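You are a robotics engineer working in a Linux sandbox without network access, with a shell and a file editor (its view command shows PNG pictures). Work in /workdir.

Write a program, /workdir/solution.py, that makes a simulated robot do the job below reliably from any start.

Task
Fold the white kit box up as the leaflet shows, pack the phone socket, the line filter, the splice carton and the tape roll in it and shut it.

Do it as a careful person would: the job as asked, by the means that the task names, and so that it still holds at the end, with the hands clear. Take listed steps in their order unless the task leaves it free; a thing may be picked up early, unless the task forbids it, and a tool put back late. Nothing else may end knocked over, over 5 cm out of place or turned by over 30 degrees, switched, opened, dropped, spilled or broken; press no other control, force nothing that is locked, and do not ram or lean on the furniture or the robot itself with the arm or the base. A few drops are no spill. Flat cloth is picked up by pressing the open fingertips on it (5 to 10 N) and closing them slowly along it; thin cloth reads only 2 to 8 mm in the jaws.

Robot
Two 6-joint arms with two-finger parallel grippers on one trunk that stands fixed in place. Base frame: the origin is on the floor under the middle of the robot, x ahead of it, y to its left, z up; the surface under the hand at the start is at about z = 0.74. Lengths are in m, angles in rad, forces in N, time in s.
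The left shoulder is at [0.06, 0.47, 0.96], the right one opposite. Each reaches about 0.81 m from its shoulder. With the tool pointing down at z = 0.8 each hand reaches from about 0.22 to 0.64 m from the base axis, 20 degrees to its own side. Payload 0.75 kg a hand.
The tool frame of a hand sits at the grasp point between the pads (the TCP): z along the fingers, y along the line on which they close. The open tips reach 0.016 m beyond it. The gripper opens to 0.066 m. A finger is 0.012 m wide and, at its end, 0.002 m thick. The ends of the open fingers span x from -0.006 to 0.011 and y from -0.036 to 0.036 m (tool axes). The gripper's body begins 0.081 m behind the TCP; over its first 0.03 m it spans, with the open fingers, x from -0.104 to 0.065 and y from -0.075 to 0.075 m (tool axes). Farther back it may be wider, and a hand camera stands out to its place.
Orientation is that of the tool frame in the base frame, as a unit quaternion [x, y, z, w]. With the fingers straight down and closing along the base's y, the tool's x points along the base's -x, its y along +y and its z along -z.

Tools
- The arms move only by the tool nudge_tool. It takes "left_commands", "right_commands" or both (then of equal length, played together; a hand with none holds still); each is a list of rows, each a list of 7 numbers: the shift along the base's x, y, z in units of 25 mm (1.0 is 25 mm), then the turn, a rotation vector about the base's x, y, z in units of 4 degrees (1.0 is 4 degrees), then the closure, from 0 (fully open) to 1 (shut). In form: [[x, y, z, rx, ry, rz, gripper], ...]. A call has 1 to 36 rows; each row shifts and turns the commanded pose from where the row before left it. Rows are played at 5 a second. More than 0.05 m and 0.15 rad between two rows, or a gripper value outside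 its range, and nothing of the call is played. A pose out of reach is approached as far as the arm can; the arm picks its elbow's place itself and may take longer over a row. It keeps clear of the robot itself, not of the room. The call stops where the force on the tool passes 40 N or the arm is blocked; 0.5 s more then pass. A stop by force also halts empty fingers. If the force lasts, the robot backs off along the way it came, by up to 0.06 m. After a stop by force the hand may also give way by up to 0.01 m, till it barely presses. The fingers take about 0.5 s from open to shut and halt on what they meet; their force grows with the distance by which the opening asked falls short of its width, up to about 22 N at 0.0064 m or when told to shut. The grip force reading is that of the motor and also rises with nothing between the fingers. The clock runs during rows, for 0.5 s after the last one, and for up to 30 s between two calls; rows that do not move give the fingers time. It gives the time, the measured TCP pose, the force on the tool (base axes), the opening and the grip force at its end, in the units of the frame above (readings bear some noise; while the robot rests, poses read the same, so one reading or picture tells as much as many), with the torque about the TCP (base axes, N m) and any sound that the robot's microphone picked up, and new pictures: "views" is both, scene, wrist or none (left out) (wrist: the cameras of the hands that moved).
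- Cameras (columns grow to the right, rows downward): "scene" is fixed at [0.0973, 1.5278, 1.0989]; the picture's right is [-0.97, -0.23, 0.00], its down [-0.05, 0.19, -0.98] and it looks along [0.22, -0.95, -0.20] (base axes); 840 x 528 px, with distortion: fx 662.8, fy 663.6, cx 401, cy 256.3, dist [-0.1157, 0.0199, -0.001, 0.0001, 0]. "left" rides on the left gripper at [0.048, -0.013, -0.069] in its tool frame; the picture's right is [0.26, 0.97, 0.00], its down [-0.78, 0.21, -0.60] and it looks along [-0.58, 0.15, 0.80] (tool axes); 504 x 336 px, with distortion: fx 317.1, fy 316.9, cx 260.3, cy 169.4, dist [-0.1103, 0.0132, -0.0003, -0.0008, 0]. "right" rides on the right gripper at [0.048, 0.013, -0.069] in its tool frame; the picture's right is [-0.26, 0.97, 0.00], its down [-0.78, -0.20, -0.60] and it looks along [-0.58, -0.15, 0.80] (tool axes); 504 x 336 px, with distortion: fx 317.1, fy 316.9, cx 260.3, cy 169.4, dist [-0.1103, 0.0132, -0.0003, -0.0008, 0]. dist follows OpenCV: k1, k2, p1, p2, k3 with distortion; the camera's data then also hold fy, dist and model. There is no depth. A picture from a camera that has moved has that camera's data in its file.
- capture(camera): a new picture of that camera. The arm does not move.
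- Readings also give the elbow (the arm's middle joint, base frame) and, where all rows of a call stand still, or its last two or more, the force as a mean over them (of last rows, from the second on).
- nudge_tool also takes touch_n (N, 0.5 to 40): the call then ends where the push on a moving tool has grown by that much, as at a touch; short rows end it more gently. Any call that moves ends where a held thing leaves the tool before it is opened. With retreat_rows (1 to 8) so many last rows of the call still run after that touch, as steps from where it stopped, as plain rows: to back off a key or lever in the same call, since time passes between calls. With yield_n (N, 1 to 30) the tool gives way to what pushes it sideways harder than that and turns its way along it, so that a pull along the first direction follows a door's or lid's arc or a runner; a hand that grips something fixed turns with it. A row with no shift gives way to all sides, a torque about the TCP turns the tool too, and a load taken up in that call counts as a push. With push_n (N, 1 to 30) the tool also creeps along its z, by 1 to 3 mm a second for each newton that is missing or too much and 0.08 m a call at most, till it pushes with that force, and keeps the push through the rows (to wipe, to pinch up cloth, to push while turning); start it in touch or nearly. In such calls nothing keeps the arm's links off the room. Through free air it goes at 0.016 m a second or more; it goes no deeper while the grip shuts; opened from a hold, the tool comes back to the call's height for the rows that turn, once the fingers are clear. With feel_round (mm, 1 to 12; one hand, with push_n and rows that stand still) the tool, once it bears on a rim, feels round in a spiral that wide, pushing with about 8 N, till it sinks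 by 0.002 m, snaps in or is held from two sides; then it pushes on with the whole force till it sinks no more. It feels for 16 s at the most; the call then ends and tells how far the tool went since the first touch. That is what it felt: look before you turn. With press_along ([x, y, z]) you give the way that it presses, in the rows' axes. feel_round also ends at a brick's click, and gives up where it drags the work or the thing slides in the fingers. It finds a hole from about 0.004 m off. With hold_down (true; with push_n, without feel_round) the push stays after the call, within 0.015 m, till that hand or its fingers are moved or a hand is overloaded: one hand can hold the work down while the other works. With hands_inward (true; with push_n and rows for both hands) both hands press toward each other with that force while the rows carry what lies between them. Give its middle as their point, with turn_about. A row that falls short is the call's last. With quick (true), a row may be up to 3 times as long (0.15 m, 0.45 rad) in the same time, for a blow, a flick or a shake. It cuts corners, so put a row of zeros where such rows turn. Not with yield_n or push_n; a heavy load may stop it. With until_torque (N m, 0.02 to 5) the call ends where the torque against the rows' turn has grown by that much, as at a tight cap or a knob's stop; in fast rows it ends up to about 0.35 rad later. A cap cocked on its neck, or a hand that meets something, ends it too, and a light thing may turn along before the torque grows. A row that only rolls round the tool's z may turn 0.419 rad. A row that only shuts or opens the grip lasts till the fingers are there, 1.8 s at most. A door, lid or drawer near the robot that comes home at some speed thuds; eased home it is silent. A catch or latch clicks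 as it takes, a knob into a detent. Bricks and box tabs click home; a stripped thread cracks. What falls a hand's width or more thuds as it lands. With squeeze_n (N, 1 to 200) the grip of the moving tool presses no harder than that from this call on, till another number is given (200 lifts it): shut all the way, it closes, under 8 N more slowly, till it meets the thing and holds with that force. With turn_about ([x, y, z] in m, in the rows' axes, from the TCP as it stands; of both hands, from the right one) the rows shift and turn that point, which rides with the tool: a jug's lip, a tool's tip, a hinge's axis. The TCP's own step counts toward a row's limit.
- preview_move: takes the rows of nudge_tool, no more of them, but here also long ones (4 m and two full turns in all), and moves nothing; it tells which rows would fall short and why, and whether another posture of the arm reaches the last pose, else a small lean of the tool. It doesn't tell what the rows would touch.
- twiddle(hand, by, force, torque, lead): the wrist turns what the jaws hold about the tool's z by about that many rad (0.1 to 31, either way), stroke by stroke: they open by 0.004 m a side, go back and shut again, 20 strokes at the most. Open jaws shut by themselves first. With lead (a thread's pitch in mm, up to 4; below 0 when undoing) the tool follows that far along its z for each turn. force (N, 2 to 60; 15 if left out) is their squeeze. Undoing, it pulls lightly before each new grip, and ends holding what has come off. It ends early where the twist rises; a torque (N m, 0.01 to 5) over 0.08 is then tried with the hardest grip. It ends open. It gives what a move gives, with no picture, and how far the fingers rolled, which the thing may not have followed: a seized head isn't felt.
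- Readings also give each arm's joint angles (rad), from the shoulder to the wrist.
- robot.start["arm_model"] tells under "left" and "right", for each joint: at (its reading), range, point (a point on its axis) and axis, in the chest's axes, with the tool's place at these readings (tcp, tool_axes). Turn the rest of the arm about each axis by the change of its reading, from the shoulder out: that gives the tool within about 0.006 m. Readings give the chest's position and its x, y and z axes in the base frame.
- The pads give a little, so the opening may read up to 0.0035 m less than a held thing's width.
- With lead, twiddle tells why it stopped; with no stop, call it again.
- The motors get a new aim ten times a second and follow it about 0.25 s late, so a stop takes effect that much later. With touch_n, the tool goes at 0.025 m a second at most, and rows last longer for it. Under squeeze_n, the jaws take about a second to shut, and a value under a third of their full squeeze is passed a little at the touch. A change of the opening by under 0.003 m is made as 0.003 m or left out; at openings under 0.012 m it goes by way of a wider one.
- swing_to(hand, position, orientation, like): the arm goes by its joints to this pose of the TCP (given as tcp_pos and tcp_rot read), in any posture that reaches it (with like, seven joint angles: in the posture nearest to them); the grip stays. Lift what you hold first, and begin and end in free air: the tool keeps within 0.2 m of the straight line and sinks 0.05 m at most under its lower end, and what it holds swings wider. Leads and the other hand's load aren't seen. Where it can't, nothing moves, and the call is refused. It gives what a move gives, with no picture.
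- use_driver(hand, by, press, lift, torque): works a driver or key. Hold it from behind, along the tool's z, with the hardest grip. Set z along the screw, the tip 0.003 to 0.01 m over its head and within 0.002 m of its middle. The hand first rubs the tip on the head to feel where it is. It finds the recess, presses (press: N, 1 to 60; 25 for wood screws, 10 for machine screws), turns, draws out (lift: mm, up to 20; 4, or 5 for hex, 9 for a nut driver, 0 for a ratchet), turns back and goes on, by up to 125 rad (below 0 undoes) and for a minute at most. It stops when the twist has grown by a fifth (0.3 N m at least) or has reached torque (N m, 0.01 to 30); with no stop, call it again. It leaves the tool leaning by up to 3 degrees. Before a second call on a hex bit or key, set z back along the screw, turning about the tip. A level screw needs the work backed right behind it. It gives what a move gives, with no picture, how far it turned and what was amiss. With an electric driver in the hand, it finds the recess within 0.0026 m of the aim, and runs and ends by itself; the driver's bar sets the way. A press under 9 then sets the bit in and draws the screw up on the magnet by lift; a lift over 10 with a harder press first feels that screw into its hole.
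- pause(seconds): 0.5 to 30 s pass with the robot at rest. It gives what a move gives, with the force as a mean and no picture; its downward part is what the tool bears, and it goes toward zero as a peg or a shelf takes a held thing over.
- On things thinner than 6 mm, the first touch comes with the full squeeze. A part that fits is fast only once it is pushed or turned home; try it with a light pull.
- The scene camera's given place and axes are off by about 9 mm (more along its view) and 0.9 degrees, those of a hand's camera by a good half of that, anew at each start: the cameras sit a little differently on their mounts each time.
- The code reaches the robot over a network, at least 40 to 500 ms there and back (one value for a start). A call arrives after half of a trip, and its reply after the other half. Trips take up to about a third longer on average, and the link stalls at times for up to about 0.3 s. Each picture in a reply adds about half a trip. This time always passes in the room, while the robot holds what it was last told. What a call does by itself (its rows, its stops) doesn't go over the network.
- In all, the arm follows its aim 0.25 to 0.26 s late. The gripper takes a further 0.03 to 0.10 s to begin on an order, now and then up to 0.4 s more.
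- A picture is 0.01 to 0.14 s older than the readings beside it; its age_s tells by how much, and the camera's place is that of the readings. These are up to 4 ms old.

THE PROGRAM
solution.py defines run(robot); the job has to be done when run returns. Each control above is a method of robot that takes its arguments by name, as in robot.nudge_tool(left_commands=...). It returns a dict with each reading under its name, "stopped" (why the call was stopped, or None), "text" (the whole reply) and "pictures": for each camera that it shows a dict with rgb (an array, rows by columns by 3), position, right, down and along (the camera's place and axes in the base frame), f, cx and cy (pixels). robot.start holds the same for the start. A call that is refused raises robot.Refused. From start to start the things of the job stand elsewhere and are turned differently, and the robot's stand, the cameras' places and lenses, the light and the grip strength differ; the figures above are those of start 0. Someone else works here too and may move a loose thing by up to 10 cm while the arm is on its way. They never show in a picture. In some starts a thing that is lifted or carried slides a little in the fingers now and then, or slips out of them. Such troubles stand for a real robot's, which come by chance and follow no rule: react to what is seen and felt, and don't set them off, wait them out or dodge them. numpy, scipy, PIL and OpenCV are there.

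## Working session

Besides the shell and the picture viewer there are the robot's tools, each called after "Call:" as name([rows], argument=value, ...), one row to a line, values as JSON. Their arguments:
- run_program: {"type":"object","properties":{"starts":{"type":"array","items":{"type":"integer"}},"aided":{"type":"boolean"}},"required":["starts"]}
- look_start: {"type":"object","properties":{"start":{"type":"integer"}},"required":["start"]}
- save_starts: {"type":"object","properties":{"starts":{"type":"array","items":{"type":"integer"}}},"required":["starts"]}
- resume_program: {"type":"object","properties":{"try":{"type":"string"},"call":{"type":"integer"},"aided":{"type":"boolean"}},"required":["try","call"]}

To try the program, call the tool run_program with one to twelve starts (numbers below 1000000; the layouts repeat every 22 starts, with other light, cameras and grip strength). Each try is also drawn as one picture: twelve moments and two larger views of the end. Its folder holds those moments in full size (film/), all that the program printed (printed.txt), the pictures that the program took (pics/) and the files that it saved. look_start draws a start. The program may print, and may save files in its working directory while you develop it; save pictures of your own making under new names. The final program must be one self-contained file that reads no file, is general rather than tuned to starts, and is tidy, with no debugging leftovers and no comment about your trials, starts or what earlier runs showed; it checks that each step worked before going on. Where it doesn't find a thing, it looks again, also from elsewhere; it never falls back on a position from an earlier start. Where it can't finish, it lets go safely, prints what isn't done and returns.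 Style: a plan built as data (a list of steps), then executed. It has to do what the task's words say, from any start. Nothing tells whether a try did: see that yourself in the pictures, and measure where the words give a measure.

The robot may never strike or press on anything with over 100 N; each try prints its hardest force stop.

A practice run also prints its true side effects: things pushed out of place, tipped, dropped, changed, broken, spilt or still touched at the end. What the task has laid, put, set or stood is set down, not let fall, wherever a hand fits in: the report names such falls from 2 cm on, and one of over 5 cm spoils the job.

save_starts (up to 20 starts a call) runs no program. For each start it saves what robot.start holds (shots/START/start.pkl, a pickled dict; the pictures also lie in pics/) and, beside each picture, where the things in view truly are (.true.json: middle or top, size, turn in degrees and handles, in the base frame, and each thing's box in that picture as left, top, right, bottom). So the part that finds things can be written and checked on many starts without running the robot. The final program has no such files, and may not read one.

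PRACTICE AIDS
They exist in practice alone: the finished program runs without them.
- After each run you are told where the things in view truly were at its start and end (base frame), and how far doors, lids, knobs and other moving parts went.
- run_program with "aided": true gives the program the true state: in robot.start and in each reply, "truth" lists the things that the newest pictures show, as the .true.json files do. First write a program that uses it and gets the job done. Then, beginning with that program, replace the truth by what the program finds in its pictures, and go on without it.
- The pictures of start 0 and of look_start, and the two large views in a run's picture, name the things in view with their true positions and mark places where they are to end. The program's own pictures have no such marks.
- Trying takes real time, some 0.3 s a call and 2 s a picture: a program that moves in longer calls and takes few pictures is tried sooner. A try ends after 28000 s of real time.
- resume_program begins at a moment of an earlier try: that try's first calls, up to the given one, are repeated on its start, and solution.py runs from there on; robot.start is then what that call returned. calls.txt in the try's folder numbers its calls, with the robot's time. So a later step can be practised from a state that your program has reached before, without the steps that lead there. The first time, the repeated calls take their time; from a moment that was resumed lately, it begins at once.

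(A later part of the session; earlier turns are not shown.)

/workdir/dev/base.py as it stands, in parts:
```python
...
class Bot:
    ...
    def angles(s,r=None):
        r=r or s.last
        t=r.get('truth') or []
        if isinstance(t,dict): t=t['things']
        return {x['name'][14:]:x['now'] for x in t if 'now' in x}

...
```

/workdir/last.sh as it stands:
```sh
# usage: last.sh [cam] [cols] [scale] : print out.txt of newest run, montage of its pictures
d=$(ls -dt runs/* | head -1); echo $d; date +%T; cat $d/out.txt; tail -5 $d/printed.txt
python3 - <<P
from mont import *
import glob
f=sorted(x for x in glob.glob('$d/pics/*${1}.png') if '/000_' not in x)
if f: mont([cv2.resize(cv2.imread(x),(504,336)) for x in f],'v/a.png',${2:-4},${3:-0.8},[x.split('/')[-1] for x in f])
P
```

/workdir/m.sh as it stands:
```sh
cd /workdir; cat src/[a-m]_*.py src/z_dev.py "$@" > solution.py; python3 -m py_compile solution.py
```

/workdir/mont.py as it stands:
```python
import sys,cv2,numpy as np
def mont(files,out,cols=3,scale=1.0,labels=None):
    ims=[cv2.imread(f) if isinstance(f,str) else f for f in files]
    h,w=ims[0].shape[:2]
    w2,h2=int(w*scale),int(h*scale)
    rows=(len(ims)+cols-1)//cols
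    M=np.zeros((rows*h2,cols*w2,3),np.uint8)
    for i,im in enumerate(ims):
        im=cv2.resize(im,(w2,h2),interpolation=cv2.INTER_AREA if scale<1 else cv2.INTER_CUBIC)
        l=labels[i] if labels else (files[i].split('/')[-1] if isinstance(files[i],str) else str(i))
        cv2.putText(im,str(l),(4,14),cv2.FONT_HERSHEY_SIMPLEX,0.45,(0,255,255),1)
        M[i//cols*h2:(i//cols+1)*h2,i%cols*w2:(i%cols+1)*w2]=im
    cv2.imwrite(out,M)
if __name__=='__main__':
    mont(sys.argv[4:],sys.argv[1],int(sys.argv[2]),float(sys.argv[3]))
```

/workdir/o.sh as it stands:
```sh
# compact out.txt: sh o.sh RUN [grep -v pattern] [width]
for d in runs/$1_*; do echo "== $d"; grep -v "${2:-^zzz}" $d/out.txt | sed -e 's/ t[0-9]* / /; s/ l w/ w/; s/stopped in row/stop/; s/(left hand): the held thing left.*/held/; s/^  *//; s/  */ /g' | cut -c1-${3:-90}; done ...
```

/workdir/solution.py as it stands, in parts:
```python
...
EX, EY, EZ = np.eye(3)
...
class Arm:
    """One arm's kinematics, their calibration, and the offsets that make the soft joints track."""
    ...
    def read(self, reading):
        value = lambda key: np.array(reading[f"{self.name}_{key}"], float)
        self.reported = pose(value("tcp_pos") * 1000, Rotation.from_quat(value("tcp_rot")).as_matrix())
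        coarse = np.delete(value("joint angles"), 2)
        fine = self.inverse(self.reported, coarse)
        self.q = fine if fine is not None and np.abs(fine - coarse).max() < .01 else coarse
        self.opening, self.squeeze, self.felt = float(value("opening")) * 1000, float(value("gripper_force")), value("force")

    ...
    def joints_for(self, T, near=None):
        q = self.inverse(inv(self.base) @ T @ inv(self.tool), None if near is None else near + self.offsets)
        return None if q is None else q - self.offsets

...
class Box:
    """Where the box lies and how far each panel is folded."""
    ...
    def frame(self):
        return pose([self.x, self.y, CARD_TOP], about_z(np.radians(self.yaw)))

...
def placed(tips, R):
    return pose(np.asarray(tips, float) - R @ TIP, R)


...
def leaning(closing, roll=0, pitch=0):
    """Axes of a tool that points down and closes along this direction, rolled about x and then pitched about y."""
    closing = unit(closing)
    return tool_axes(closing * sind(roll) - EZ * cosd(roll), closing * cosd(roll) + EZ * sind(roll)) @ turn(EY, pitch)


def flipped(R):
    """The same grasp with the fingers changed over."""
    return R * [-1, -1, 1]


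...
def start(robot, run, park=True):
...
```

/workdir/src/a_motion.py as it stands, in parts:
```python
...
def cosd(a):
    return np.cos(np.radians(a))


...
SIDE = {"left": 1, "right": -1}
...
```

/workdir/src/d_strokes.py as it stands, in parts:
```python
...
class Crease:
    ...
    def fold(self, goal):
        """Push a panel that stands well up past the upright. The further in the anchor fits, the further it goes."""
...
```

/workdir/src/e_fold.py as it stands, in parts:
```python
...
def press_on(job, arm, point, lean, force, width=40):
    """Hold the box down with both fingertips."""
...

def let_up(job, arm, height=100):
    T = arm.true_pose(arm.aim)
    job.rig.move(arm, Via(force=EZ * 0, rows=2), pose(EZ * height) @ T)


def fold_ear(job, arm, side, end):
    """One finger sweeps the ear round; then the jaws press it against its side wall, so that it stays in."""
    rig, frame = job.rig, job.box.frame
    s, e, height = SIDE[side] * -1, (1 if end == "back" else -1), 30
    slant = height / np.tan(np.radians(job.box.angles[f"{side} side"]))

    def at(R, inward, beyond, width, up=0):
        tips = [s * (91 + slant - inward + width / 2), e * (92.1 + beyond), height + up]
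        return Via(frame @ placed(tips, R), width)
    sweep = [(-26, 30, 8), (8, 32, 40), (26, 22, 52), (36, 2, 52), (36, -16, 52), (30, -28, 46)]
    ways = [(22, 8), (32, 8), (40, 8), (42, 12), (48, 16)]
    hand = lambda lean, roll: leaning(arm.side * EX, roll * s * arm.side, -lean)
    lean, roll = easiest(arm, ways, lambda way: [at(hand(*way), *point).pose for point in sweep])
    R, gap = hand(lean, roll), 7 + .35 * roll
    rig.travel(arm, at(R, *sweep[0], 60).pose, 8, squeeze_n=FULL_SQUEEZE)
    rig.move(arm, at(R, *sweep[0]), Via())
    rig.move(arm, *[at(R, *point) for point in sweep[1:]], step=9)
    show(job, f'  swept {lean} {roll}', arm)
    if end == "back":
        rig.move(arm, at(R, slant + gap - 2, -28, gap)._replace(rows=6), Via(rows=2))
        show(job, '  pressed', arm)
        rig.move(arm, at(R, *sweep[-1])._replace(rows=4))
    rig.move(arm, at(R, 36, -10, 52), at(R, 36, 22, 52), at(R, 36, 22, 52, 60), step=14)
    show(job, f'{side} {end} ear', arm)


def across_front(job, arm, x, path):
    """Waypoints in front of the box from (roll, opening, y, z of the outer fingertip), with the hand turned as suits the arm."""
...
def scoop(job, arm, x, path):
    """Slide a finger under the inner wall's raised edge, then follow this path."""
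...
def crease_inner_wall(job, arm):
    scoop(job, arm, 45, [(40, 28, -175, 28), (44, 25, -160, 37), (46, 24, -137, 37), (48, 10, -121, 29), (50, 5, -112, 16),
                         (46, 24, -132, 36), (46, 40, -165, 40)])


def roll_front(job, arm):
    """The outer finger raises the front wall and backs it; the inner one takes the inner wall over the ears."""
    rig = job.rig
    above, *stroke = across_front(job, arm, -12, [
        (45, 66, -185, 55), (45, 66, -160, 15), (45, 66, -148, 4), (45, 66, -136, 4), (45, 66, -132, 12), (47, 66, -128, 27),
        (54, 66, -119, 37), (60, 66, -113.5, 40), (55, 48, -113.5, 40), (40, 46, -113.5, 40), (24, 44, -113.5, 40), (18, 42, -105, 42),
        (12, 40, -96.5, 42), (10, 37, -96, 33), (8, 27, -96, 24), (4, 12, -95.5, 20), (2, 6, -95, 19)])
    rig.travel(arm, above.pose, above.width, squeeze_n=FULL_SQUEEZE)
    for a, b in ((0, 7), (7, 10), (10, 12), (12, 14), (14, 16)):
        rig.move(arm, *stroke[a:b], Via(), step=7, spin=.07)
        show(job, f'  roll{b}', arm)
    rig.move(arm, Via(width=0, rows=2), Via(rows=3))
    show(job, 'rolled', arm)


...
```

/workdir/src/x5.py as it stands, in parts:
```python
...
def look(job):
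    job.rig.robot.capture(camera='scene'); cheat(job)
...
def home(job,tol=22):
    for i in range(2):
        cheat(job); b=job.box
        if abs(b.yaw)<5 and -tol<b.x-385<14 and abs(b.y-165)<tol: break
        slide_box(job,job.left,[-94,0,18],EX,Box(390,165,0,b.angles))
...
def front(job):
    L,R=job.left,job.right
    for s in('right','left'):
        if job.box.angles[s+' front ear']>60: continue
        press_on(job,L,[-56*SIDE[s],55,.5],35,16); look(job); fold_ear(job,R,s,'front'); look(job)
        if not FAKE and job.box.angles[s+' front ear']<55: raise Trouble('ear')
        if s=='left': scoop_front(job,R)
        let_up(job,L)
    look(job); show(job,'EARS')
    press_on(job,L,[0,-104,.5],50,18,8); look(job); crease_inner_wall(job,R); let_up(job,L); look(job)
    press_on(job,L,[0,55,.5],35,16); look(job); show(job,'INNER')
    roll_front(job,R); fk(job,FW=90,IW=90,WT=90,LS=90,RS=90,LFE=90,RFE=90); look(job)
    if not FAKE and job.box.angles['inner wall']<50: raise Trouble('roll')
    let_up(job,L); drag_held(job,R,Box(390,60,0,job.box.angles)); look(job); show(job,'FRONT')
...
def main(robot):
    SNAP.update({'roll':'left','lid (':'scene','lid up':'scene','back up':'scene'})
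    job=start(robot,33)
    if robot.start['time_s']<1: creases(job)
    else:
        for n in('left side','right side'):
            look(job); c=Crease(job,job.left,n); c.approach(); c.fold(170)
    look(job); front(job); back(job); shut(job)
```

```bash
cd /workdir && sh o.sh 043 'way\|~\|\^\|File' 130 | head -22; python3 - <<'E'
import pickle
L=pickle.load(open('/workdir/runs/043_start14/log.pkl','rb'))
for i,(n,k,r) in enumerate(L[:36]):
    th={t['name'].replace('white kit box ',''):t.get('now') for t in r.get('truth',[])}
    print(i,n[:5],r.get('time_s'),[th.get(k) for k in('left side','right side','left front ear','right front ear','left back ear','right back ear')])
E
```

```text
== runs/043_start14
! 11 stop 21 held
back d48.1 c12 w65.7 g0 F10 | 21.9,-8.4,1.6 LS86
over 170 i50 w13 d46.4 c20 w14.9 g8 F18 | -2.0,0.7,0.1 RS157
up d50.9 c22 w65.5 g0 F5 | -6.7,1.1,-0.1 RS87
held c28 l[56,53,3] w40.1 g0 F17 | 1.5,-0.1,-0.0 LS85 RS79 RFE-16 LBE-32 RBE-17 RW94
swept 48 16 c32 r[90,-63,30] w45.9 g1 F17 | 0.2,-0.0,0.0 LS85 RS79 RFE138 LBE-32 RBE-17 IW7 RW94
right front ear c33 r[86,-114,91] w52.0 g0 F5 | 0.2,-0.0,0.0 LS85 RS79 RFE69 LBE-32 RBE-17 IW7 RW94
held c39 l[-56,51,3] w40.7 g1 F15 | -4.9,0.2,0.1 LS80 RS79 LFE-30 RFE69 LBE-30 RBE-16 IW7
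swept 32 8 c43 r[-86,-66,29] w45.6 g0 F14 | 12.5,17.1,8.5 LS78 RS79 LFE159 RFE69 LBE-30 RBE-16 IW7 LW88
left front ear c44 r[-87,-113,91] w51.9 g0 F5 | 12.5,17.1,8.6 LS78 RS79 LFE81 LBE-30 RBE-16 IW7 LW88
over c49 r[-7,-109,76] w61.2 g0 F17 | 0.3,-0.0,0.1 LS78 RS78 LFE81 RFE79 LBE-29 RBE-16 LW88 RW94
scooped c50 r[-13,-191,64] w60.4 g0 F14 | 0.3,-0.0,0.1 LS78 RS78 LFE81 RFE69 LBE-29 RBE-16 LW88 RW94
EARS c52 | 0.0,-0.0,0.0 LS78 RS78 LFE81 RFE69 LBE-29 RBE-16 FW22 IW9
held c57 l[5,-105,4] w8.9 g0 F22 | 0.4,0.2,0.2 LS78 RS78 LFE81 RFE69 LBE-29 RBE-16 IW9
, -137, 37), (48, 10, -121, 29), (50, 5, -112, 16),
(46, 24, -132, 36), (46, 40, -165, 40)])
rig.move(arm, *stroke[3:-3], Via(), step=9)
return self.play({arm: arm.path(vias, step, spin)}, **options)
q1 = self.solve(pose(a + (b - a) * (t + dt) - R @ TIP, R), q)
raise Trouble(f"the {self.name} hand does not reach {np.round(T[:3, 3])}")
<run_path>.Trouble: the right hand does not reach [482. 40. 791.]
0 start 703.3 [67.5, 75.4, None, None, 0.0, -0.3]
1 swing 704.1 [67.5, 75.4, None, None, 0.0, -0.3]
2 swing 704.9 [67.5, 75.4, None, None, 0.0, -0.3]
3 captu None [67.5, 75.4, None, None, 0.0, -0.3]
4 captu None [67.5, 75.4, None, None, 0.0, -0.3]
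5 nudge 708.6 [67.5, 75.4, None, -0.3, 0.0, -0.3]
6 nudge 710.2 [67.5, 75.4, None, -0.3, 0.0, -0.3]
7 nudge 711.2 [67.5, 75.4, None, -0.3, 0.0, -0.3]
8 nudge 712.2 [67.5, 75.4, None, -0.3, 0.0, -0.3]
9 nudge 713.4 [67.4, 75.4, None, -0.3, 0.0, -0.3]
10 nudge 715.3 [81.0, 75.4, None, -0.3, 0.0, -0.3]
11 nudge 721.2 [155.5, 75.4, None, -0.3, -59.4, -0.3]
12 nudge 724.5 [85.9, 75.3, None, -0.3, -32.5, -0.3]
13 captu None [85.9, 75.3, -32.1, None, -32.5, -0.3]
14 swing 725.4 [85.9, 75.3, -32.1, None, -32.5, -0.3]
15 nudge 728.8 [85.9, 75.3, None, -0.3, -32.5, -0.3]
16 nudge 730.3 [85.9, 75.3, -32.1, -0.3, -32.5, -0.3]
17 nudge 731.3 [85.9, 75.3, -32.1, -0.3, -32.5, -0.3]
18 nudge 732.5 [85.9, 75.3, -32.1, -0.3, -32.4, -0.3]
19 nudge 734.1 [85.8, 84.1, -32.1, -0.3, -32.4, -0.3]
20 nudge 739.9 [85.6, 156.9, -32.1, -36.9, -32.4, -37.2]
21 nudge 743.8 [85.4, 87.2, -32.1, -17.5, -32.4, -17.9]
22 nudge 746.0 [85.4, 87.2, -32.0, -17.5, -32.4, -17.9]
23 captu None [85.4, 87.2, -32.0, -17.5, -32.4, -17.9]
24 nudge 748.5 [85.4, 87.2, None, -17.5, -32.4, -17.9]
25 nudge 750.3 [85.4, 78.4, None, -15.9, -32.4, -16.8]
26 nudge 751.3 [85.4, 78.4, None, -15.9, -32.4, -16.8]
27 nudge 752.2 [85.4, 78.4, None, -15.9, -32.4, -16.8]
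28 nudge 753.6 [85.3, 78.8, None, -15.9, -32.4, -16.8]
29 captu None [85.3, 78.8, None, -15.9, -32.4, -16.8]
30 nudge 759.0 [85.3, 78.8, None, -15.9, -32.4, -16.8]
31 nudge 760.4 [85.3, 78.4, None, -16.2, -32.4, -16.8]
32 nudge 763.4 [85.3, 79.4, None, 137.8, -32.4, -16.8]
33 nudge 765.9 [85.3, 79.2, None, 68.9, -32.4, -16.8]
34 captu None [85.3, 79.2, None, 68.9, -32.4, -16.8]
35 nudge 768.2 [85.3, 79.2, -32.0, 68.9, -32.4, -16.8]
```

```bash
cd /workdir && grep way runs/043_start14/out.txt; cat > an29.py <<'E'
import os,pickle,sys
os.environ['START']='14'; os.chdir('/tmp'); exec(open('/workdir/solution.py').read())
np.set_printoptions(suppress=True,linewidth=200,precision=2)
d=pickle.load(open('/workdir/shots/14/start.pkl','rb')); a=Arm('right',d)
for box in (Box(390,165,0),Box(411,169,11),Box(390,120,0)):
  for flip in (0,1):
    q=None
    for roll,width,y,z in [(36,34,-213,2.4),(46,24,-137,37),(50,5,-112,16)]:
        R=leaning(EY,roll,0); T=box.frame@placed(np.array([45,y,z])+R[:,1]*width/2,flipped(R) if flip else R); q=a.joints_for(T,q); print(box.y,flip,roll,q)
E
python3 an29.py
```

```text
  way (-12, False) 0.29
  way (0, False) -0.06
165 0 36 [0.69 0.82 1.46 0.88 0.63 0.02]
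165 0 46 [ 0.75  0.88  1.29  1.06  0.65 -0.03]
165 0 50 [ 0.76  0.98  1.24  1.23  0.63 -0.18]
165 1 36 [ 0.69  0.8   1.48  0.89  0.62 -3.13]
165 1 46 [ 0.76  0.86  1.32  1.08  0.64 -3.18]
165 1 50 [ 0.77  0.96  1.27  1.25  0.62 -3.35]
169 0 36 [0.62 1.07 0.92 0.7  0.98 0.08]
169 0 46 [0.69 1.15 0.72 0.85 1.01 0.11]
169 0 50 [0.7  1.26 0.63 0.94 0.98 0.06]
169 1 36 [ 0.62  1.05  0.97  0.71  0.96 -3.08]
169 1 46 [ 0.69  1.12  0.79  0.86  0.98 -3.05]
169 1 50 [ 0.7   1.23  0.71  0.96  0.95 -3.12]
120 0 36 [ 0.61  0.75  1.6   0.96  0.63 -0.14]
120 0 46 [ 0.68  0.79  1.47  1.16  0.66 -0.2 ]
120 0 50 [ 0.69  0.9   1.42  1.34  0.65 -0.37]
120 1 36 [0.62 0.74 1.63 0.98 0.62 2.98]
120 1 46 [0.69 0.78 1.5  1.17 0.65 2.92]
120 1 50 [0.7  0.88 1.45 1.36 0.64 2.75]
```

```bash
cd /workdir
python3 - <<'E'
s=open('src/e_fold.py').read()
s=s.replace("""    sweep = [(-26, 30, 8), (8, 32, 40),""","""    splay = 30 * np.tan(np.radians(max(0, -job.box.angles[f"{side} {end} ear"])))
    sweep = [(-24 - splay, 26, 8), (8, 32, 40),""")
s=s.replace("across_front(job, arm, -12, [\n        (45, 66, -185","across_front(job, arm, -35, [\n        (45, 66, -185").replace("scoop(job, arm, 45,","scoop(job, arm, 35,")
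s=s.replace("def let_up(",'''def back_side(job, arm, side):
    """Hold the floor down so near a side wall that one finger keeps the wall from tipping inward."""
    wall_top = 91 + 52 * cosd(min(job.box.angles[f"{side} side"] + 1, 86))
    press_on(job, arm, [(46 - wall_top) * SIDE[side], 55, .5], 35, 16)


def let_up(''')
open('src/e_fold.py','w').write(s)
s=open('src/x5.py').read()
s=s.replace("press_on(job,L,[-56*SIDE[s],55,.5],35,16)","back_side(job,L,s)").replace("c.fold(170)","c.fold(158)").replace("    look(job); front(job)","    look(job); home(job,12); look(job); front(job)")
open('src/x5.py','w').write(s)
E
sh m.sh src/x5.py && python3 fake.py 14 | grep 'way\|~\|real\|Trouble' | cut -c1-70
```

```text
  way (0, False) 0.42
  way (0, False) 0.26
  way (-28, False) 0.17
real 3 sim None
```

Call:
resume_program(try="038_start14", call=310, aided=true)

```text
start 14: the program ran to its end; ended at 858 s after 97 calls; force stops 0; side effects: kit box is still touched; kit box inner is still touched; picture: runs/044_start14/film.png
truly, at the start (base frame, m): white kit box middle [0.421, 0.092, 0.741], turned 6.0 degrees; phone socket middle [0.322, -0.235, 0.752], turned -99.0 degrees; white kit box inside top [0.421, 0.093, 0.742], turned 6.0 degrees; line filter middle [0.441, -0.206, 0.751], turned -88.0 degrees; splice carton middle [0.549, -0.219, 0.752], turned -80.0 degrees; tape roll middle [0.652, -0.23, 0.749], turned -173.0 degrees; white kit box inner wall middle [0.44, -0.084, 0.741], turned to -0.0 degrees (shut 90.0, open 0.0); white kit box left side middle [0.304, 0.079, 0.741], turned to 0.0 degrees (shut 90.0, open 0.0); white kit box wall top middle [0.437, -0.057, 0.741], turned to -0.0 degrees (shut 90.0, open 0.0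); white kit box left front ear middle [0.318, -0.041, 0.741], turned to -0.0 degrees (shut 90.0, open 0.0); white kit box front wall middle [0.434, -0.028, 0.741], turned to -0.0 degrees (shut 90.0, open 0.0); white kit box left back ear middle [0.292, 0.199, 0.741], turned to 0.0 degrees (shut 90.0, open 0.0); white kit box back wall middle [0.408, 0.212, 0.741], turned to -0.0 degrees (shut 90.0, open 0.0); white kit box right front ear middle [0.55, -0.017, 0.741], turned to -0.0 degrees (shut 90.0, open 0.0); white kit box left lid wing middle [0.287, 0.32, 0.741], turned to 0.0 degrees (shut 90.0, open 0.0); white kit box right side middle [0.537, 0.104, 0.741], turned to 0.0 degrees (shut 90.0, open 0.0)
truly, at the end (base frame, m): white kit box middle [0.385, 0.175, 0.741], turned 1.0 degrees; phone socket middle [0.322, -0.235, 0.752], turned -99.0 degrees; white kit box inside top [0.385, 0.176, 0.742], turned 1.0 degrees; line filter middle [0.441, -0.206, 0.751], turned -88.0 degrees; tape roll middle [0.652, -0.23, 0.749], turned -173.0 degrees; white kit box wall top middle [0.387, 0.087, 0.793], turned to 79.1 degrees (shut 90.0, open 0.0); white kit box inner wall middle [0.386, 0.115, 0.795], turned to 2.2 degrees (shut 90.0, open 0.0); white kit box front wall middle [0.387, 0.083, 0.767], turned to 94.2 degrees (shut 90.0, open 0.0); white kit box left front ear middle [0.315, 0.101, 0.769], turned to 133.0 degrees (shut 90.0, open 0.0); white kit box back wall middle [0.382, 0.296, 0.741], turned to 0.2 degrees (shut 90.0, open 0.0); white kit box right side middle [0.478, 0.177, 0.767], turned to 84.6 degrees (shut 90.0, open 0.0); white kit box left side middle [0.292, 0.173, 0.767], turned to 84.6 degrees (shut 90.0, open 0.0); white kit box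 right front ear middle [0.459, 0.104, 0.769], turned to 132.8 degrees (shut 90.0, open 0.0); white kit box right back ear middle [0.481, 0.297, 0.766], turned to -10.3 degrees (shut 90.0, open 0.0); white kit box left back ear middle [0.284, 0.292, 0.766], turned to -10.9 degrees (shut 90.0, open 0.0); white kit box lid middle [0.38, 0.413, 0.741], turned to -0.2 degrees (shut 90.0, open 0.0)
truly, parts that move: white kit box inner wall turns from 90 (shut) to 0 (open) degrees: -0 at the start, -0 to 22.8 on the way, 2.2 at the end; white kit box left side turns from 90 (shut) to 0 (open) degrees: 0 at the start, 0 to 150.8 on the way, 84.6 at the end; white kit box wall top turns from 90 (shut) to 0 (open) degrees: -0 at the start, -0 to 79.1 on the way, 79.1 at the end; white kit box left front ear turns from 90 (shut) to 0 (open) degrees: -0 at the start, -9.3 to 136.1 on the way, 133 at the end; white kit box front wall turns from 90 (shut) to 0 (open) degrees: -0 at the start, -0.1 to 96 on the way, 94.2 at the end; white kit box left back ear turns from 90 (shut) to 0 (open) degrees: 0 at the start, -28 to 0 on the way, -10.9 at the end; white kit box back wall turns from 90 (shut) to 0 (open) degrees: -0 at the start, -1.3 to 0.2 on the way, 0.2 at the end; white kit box right front ear turns from 90 (shut) to 0 (open) degrees: -0 at the start, -30.1 to 133.1 on the way, 132.8 at the end
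```

```bash
cd /workdir && sh o.sh 044 'held c\|way\|~\|\^\|File' 130; sh last.sh left 4 0.8 > /dev/null
```

```text
== runs/044_start14
over 158 i43 w19 d45.0 c11 w19.2 g2 F27 | 4.1,-2.4,0.2 LS151
! 12 stop 1 held
up d49.7 c14 w58.8 g0 F4 | 12.0,-4.1,0.5 LS82
over 158 i50 w22 d46.3 c23 w21.9 g0 F18 | -2.0,0.5,0.0 RS150
up d50.2 c25 w66.0 g0 F6 | -8.8,1.4,-0.5 RS84
pinched c29 l[-94,0,17] w0.8 g33 F4 | -3.2,-0.5,-0.3 LS90 RS84 LFE-9 RFE-10 LBE-9 RBE-10 IW7
slid c32 l[-95,2,87] w55.8 g0 F5 | -3.8,0.1,-0.3 LS82 RS84 LFE-9 RFE-10 LBE-9 RBE-10 IW7
swept 48 16 c42 r[87,-66,30] w45.6 g0 F16 | -0.0,0.0,-0.0 LS82 RS78 RFE133 LBE-9 RBE-10 IW7
right front ear c43 r[85,-114,91] w52.4 g0 F6 | 0.1,0.1,0.1 LS82 RS78 RFE67 LBE-9 RBE-10 IW7
swept 32 8 c54 r[-87,-64,31] w45.8 g0 F14 | -0.0,0.0,0.0 LS76 RS78 LFE136 RFE67 LBE-11 RBE-10 IW7
left front ear c55 r[-85,-113,92] w51.8 g0 F5 | -0.0,0.0,0.0 LS74 RS78 LFE68 RFE67 LBE-11 RBE-10 IW7
over c62 r[-6,-109,74] w61.1 g1 F15 | 0.2,0.7,0.4 LS72 RS73 LFE74 RFE75 LBE-11 RBE-10 FW52 IW13
scooped c63 r[-9,-190,60] w60.0 g0 F12 | 0.2,0.7,0.4 LS72 RS73 LFE68 RFE67 LBE-11 RBE-10 FW22 IW9
EARS c65 | -0.0,0.0,0.0 LS72 RS73 LFE68 RFE66 LBE-11 RBE-10 FW21 IW9
over c75 r[40,-109,23] w4.1 g0 F14 | -0.0,0.0,-0.0 LS72 RS72 LFE87 RFE87 LBE-11 RBE-10 IW23
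scooped c76 r[34,-190,63] w60.4 g0 F13 | -0.0,0.0,-0.0 LS72 RS72 LFE68 RFE66 LBE-11 RBE-10 IW11
INNER c83 | 0.0,0.0,-0.0 LS72 RS73 LFE68 RFE66 LBE-11 RBE-10 FW9 WT65 IW11
roll7 c86 r[-33,-97,67] w66.0 g0 F3 | 0.0,0.0,-0.0 LS70 RS73 LFE80 RFE81 LBE-11 RBE-10 FW65 WT64 IW11
roll10 c88 r[-31,-91,57] w44.8 g0 F13 | 0.0,0.0,-0.0 LS74 RS76 LFE103 RFE100 LBE-11 RBE-10 FW74 WT72 IW12
roll12 c90 r[-31,-74,53] w39.7 g1 F16 | 0.0,0.0,-0.0 LS83 RS84 LFE129 RFE125 LBE-11 RBE-10 FW93 WT71 IW12
roll14 c92 r[-29,-75,53] w30.8 g13 F30 | 0.8,1.6,0.3 LS85 RS85 LFE128 RFE128 LBE-11 RBE-10 FW94 WT66 IW18
roll16 c94 r[-25,-79,55] w6.3 g3 F20 | 1.8,2.6,0.3 LS83 RS83 LFE133 RFE133 LBE-11 RBE-10 FW96 WT75
rolled c96 r[-25,-78,55] w0.0 g24 F19 | 1.8,2.6,0.3 LS85 RS85 LFE133 RFE133 LBE-11 RBE-10 FW94 WT79 IW2
Traceback (most recent call last):
try: main(L)
look(job); home(job,12); look(job); front(job); back(job); shut(job)
if not FAKE and job.box.angles['inner wall']<50: raise Trouble('roll')
<run_path>.Trouble: roll

real 214 sim None
12:21:23
```

```bash
cd /workdir && wc -l src/*.py && cat m.sh o.sh last.sh
```

```text
  326 src/a_motion.py
  359 src/b_vision.py
   60 src/c_setup.py
  152 src/d_strokes.py
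  213 src/e_fold.py
    6 src/x1.py
   11 src/x2.py
   17 src/x3.py
   48 src/x4.py
   62 src/x5.py
   12 src/x6.py
   74 src/z_dev.py
 1340 total
cd /workdir; cat src/[a-m]_*.py src/z_dev.py "$@" > solution.py; python3 -m py_compile solution.py
# compact out.txt: sh o.sh RUN [grep -v pattern] [width]
for d in runs/$1_*; do echo "== $d"; grep -v "${2:-^zzz}" $d/out.txt | sed -e 's/ t[0-9]* / /; s/ l w/ w/; s/stopped in row/stop/; s/(left hand): the held thing left.*/held/; s/^  *//; s/  */ /g' | cut -c1-${3:-90}; done; date +%T
# usage: last.sh [cam] [cols] [scale] : print out.txt of newest run, montage of its pictures
d=$(ls -dt runs/* | head -1); echo $d; date +%T; cat $d/out.txt; tail -5 $d/printed.txt
python3 - <<P
from mont import *
import glob
f=sorted(x for x in glob.glob('$d/pics/*${1}.png') if '/000_' not in x)
if f: mont([cv2.resize(cv2.imread(x),(504,336)) for x in f],'v/a.png',${2:-4},${3:-0.8},[x.split('/')[-1] for x in f])
P
```

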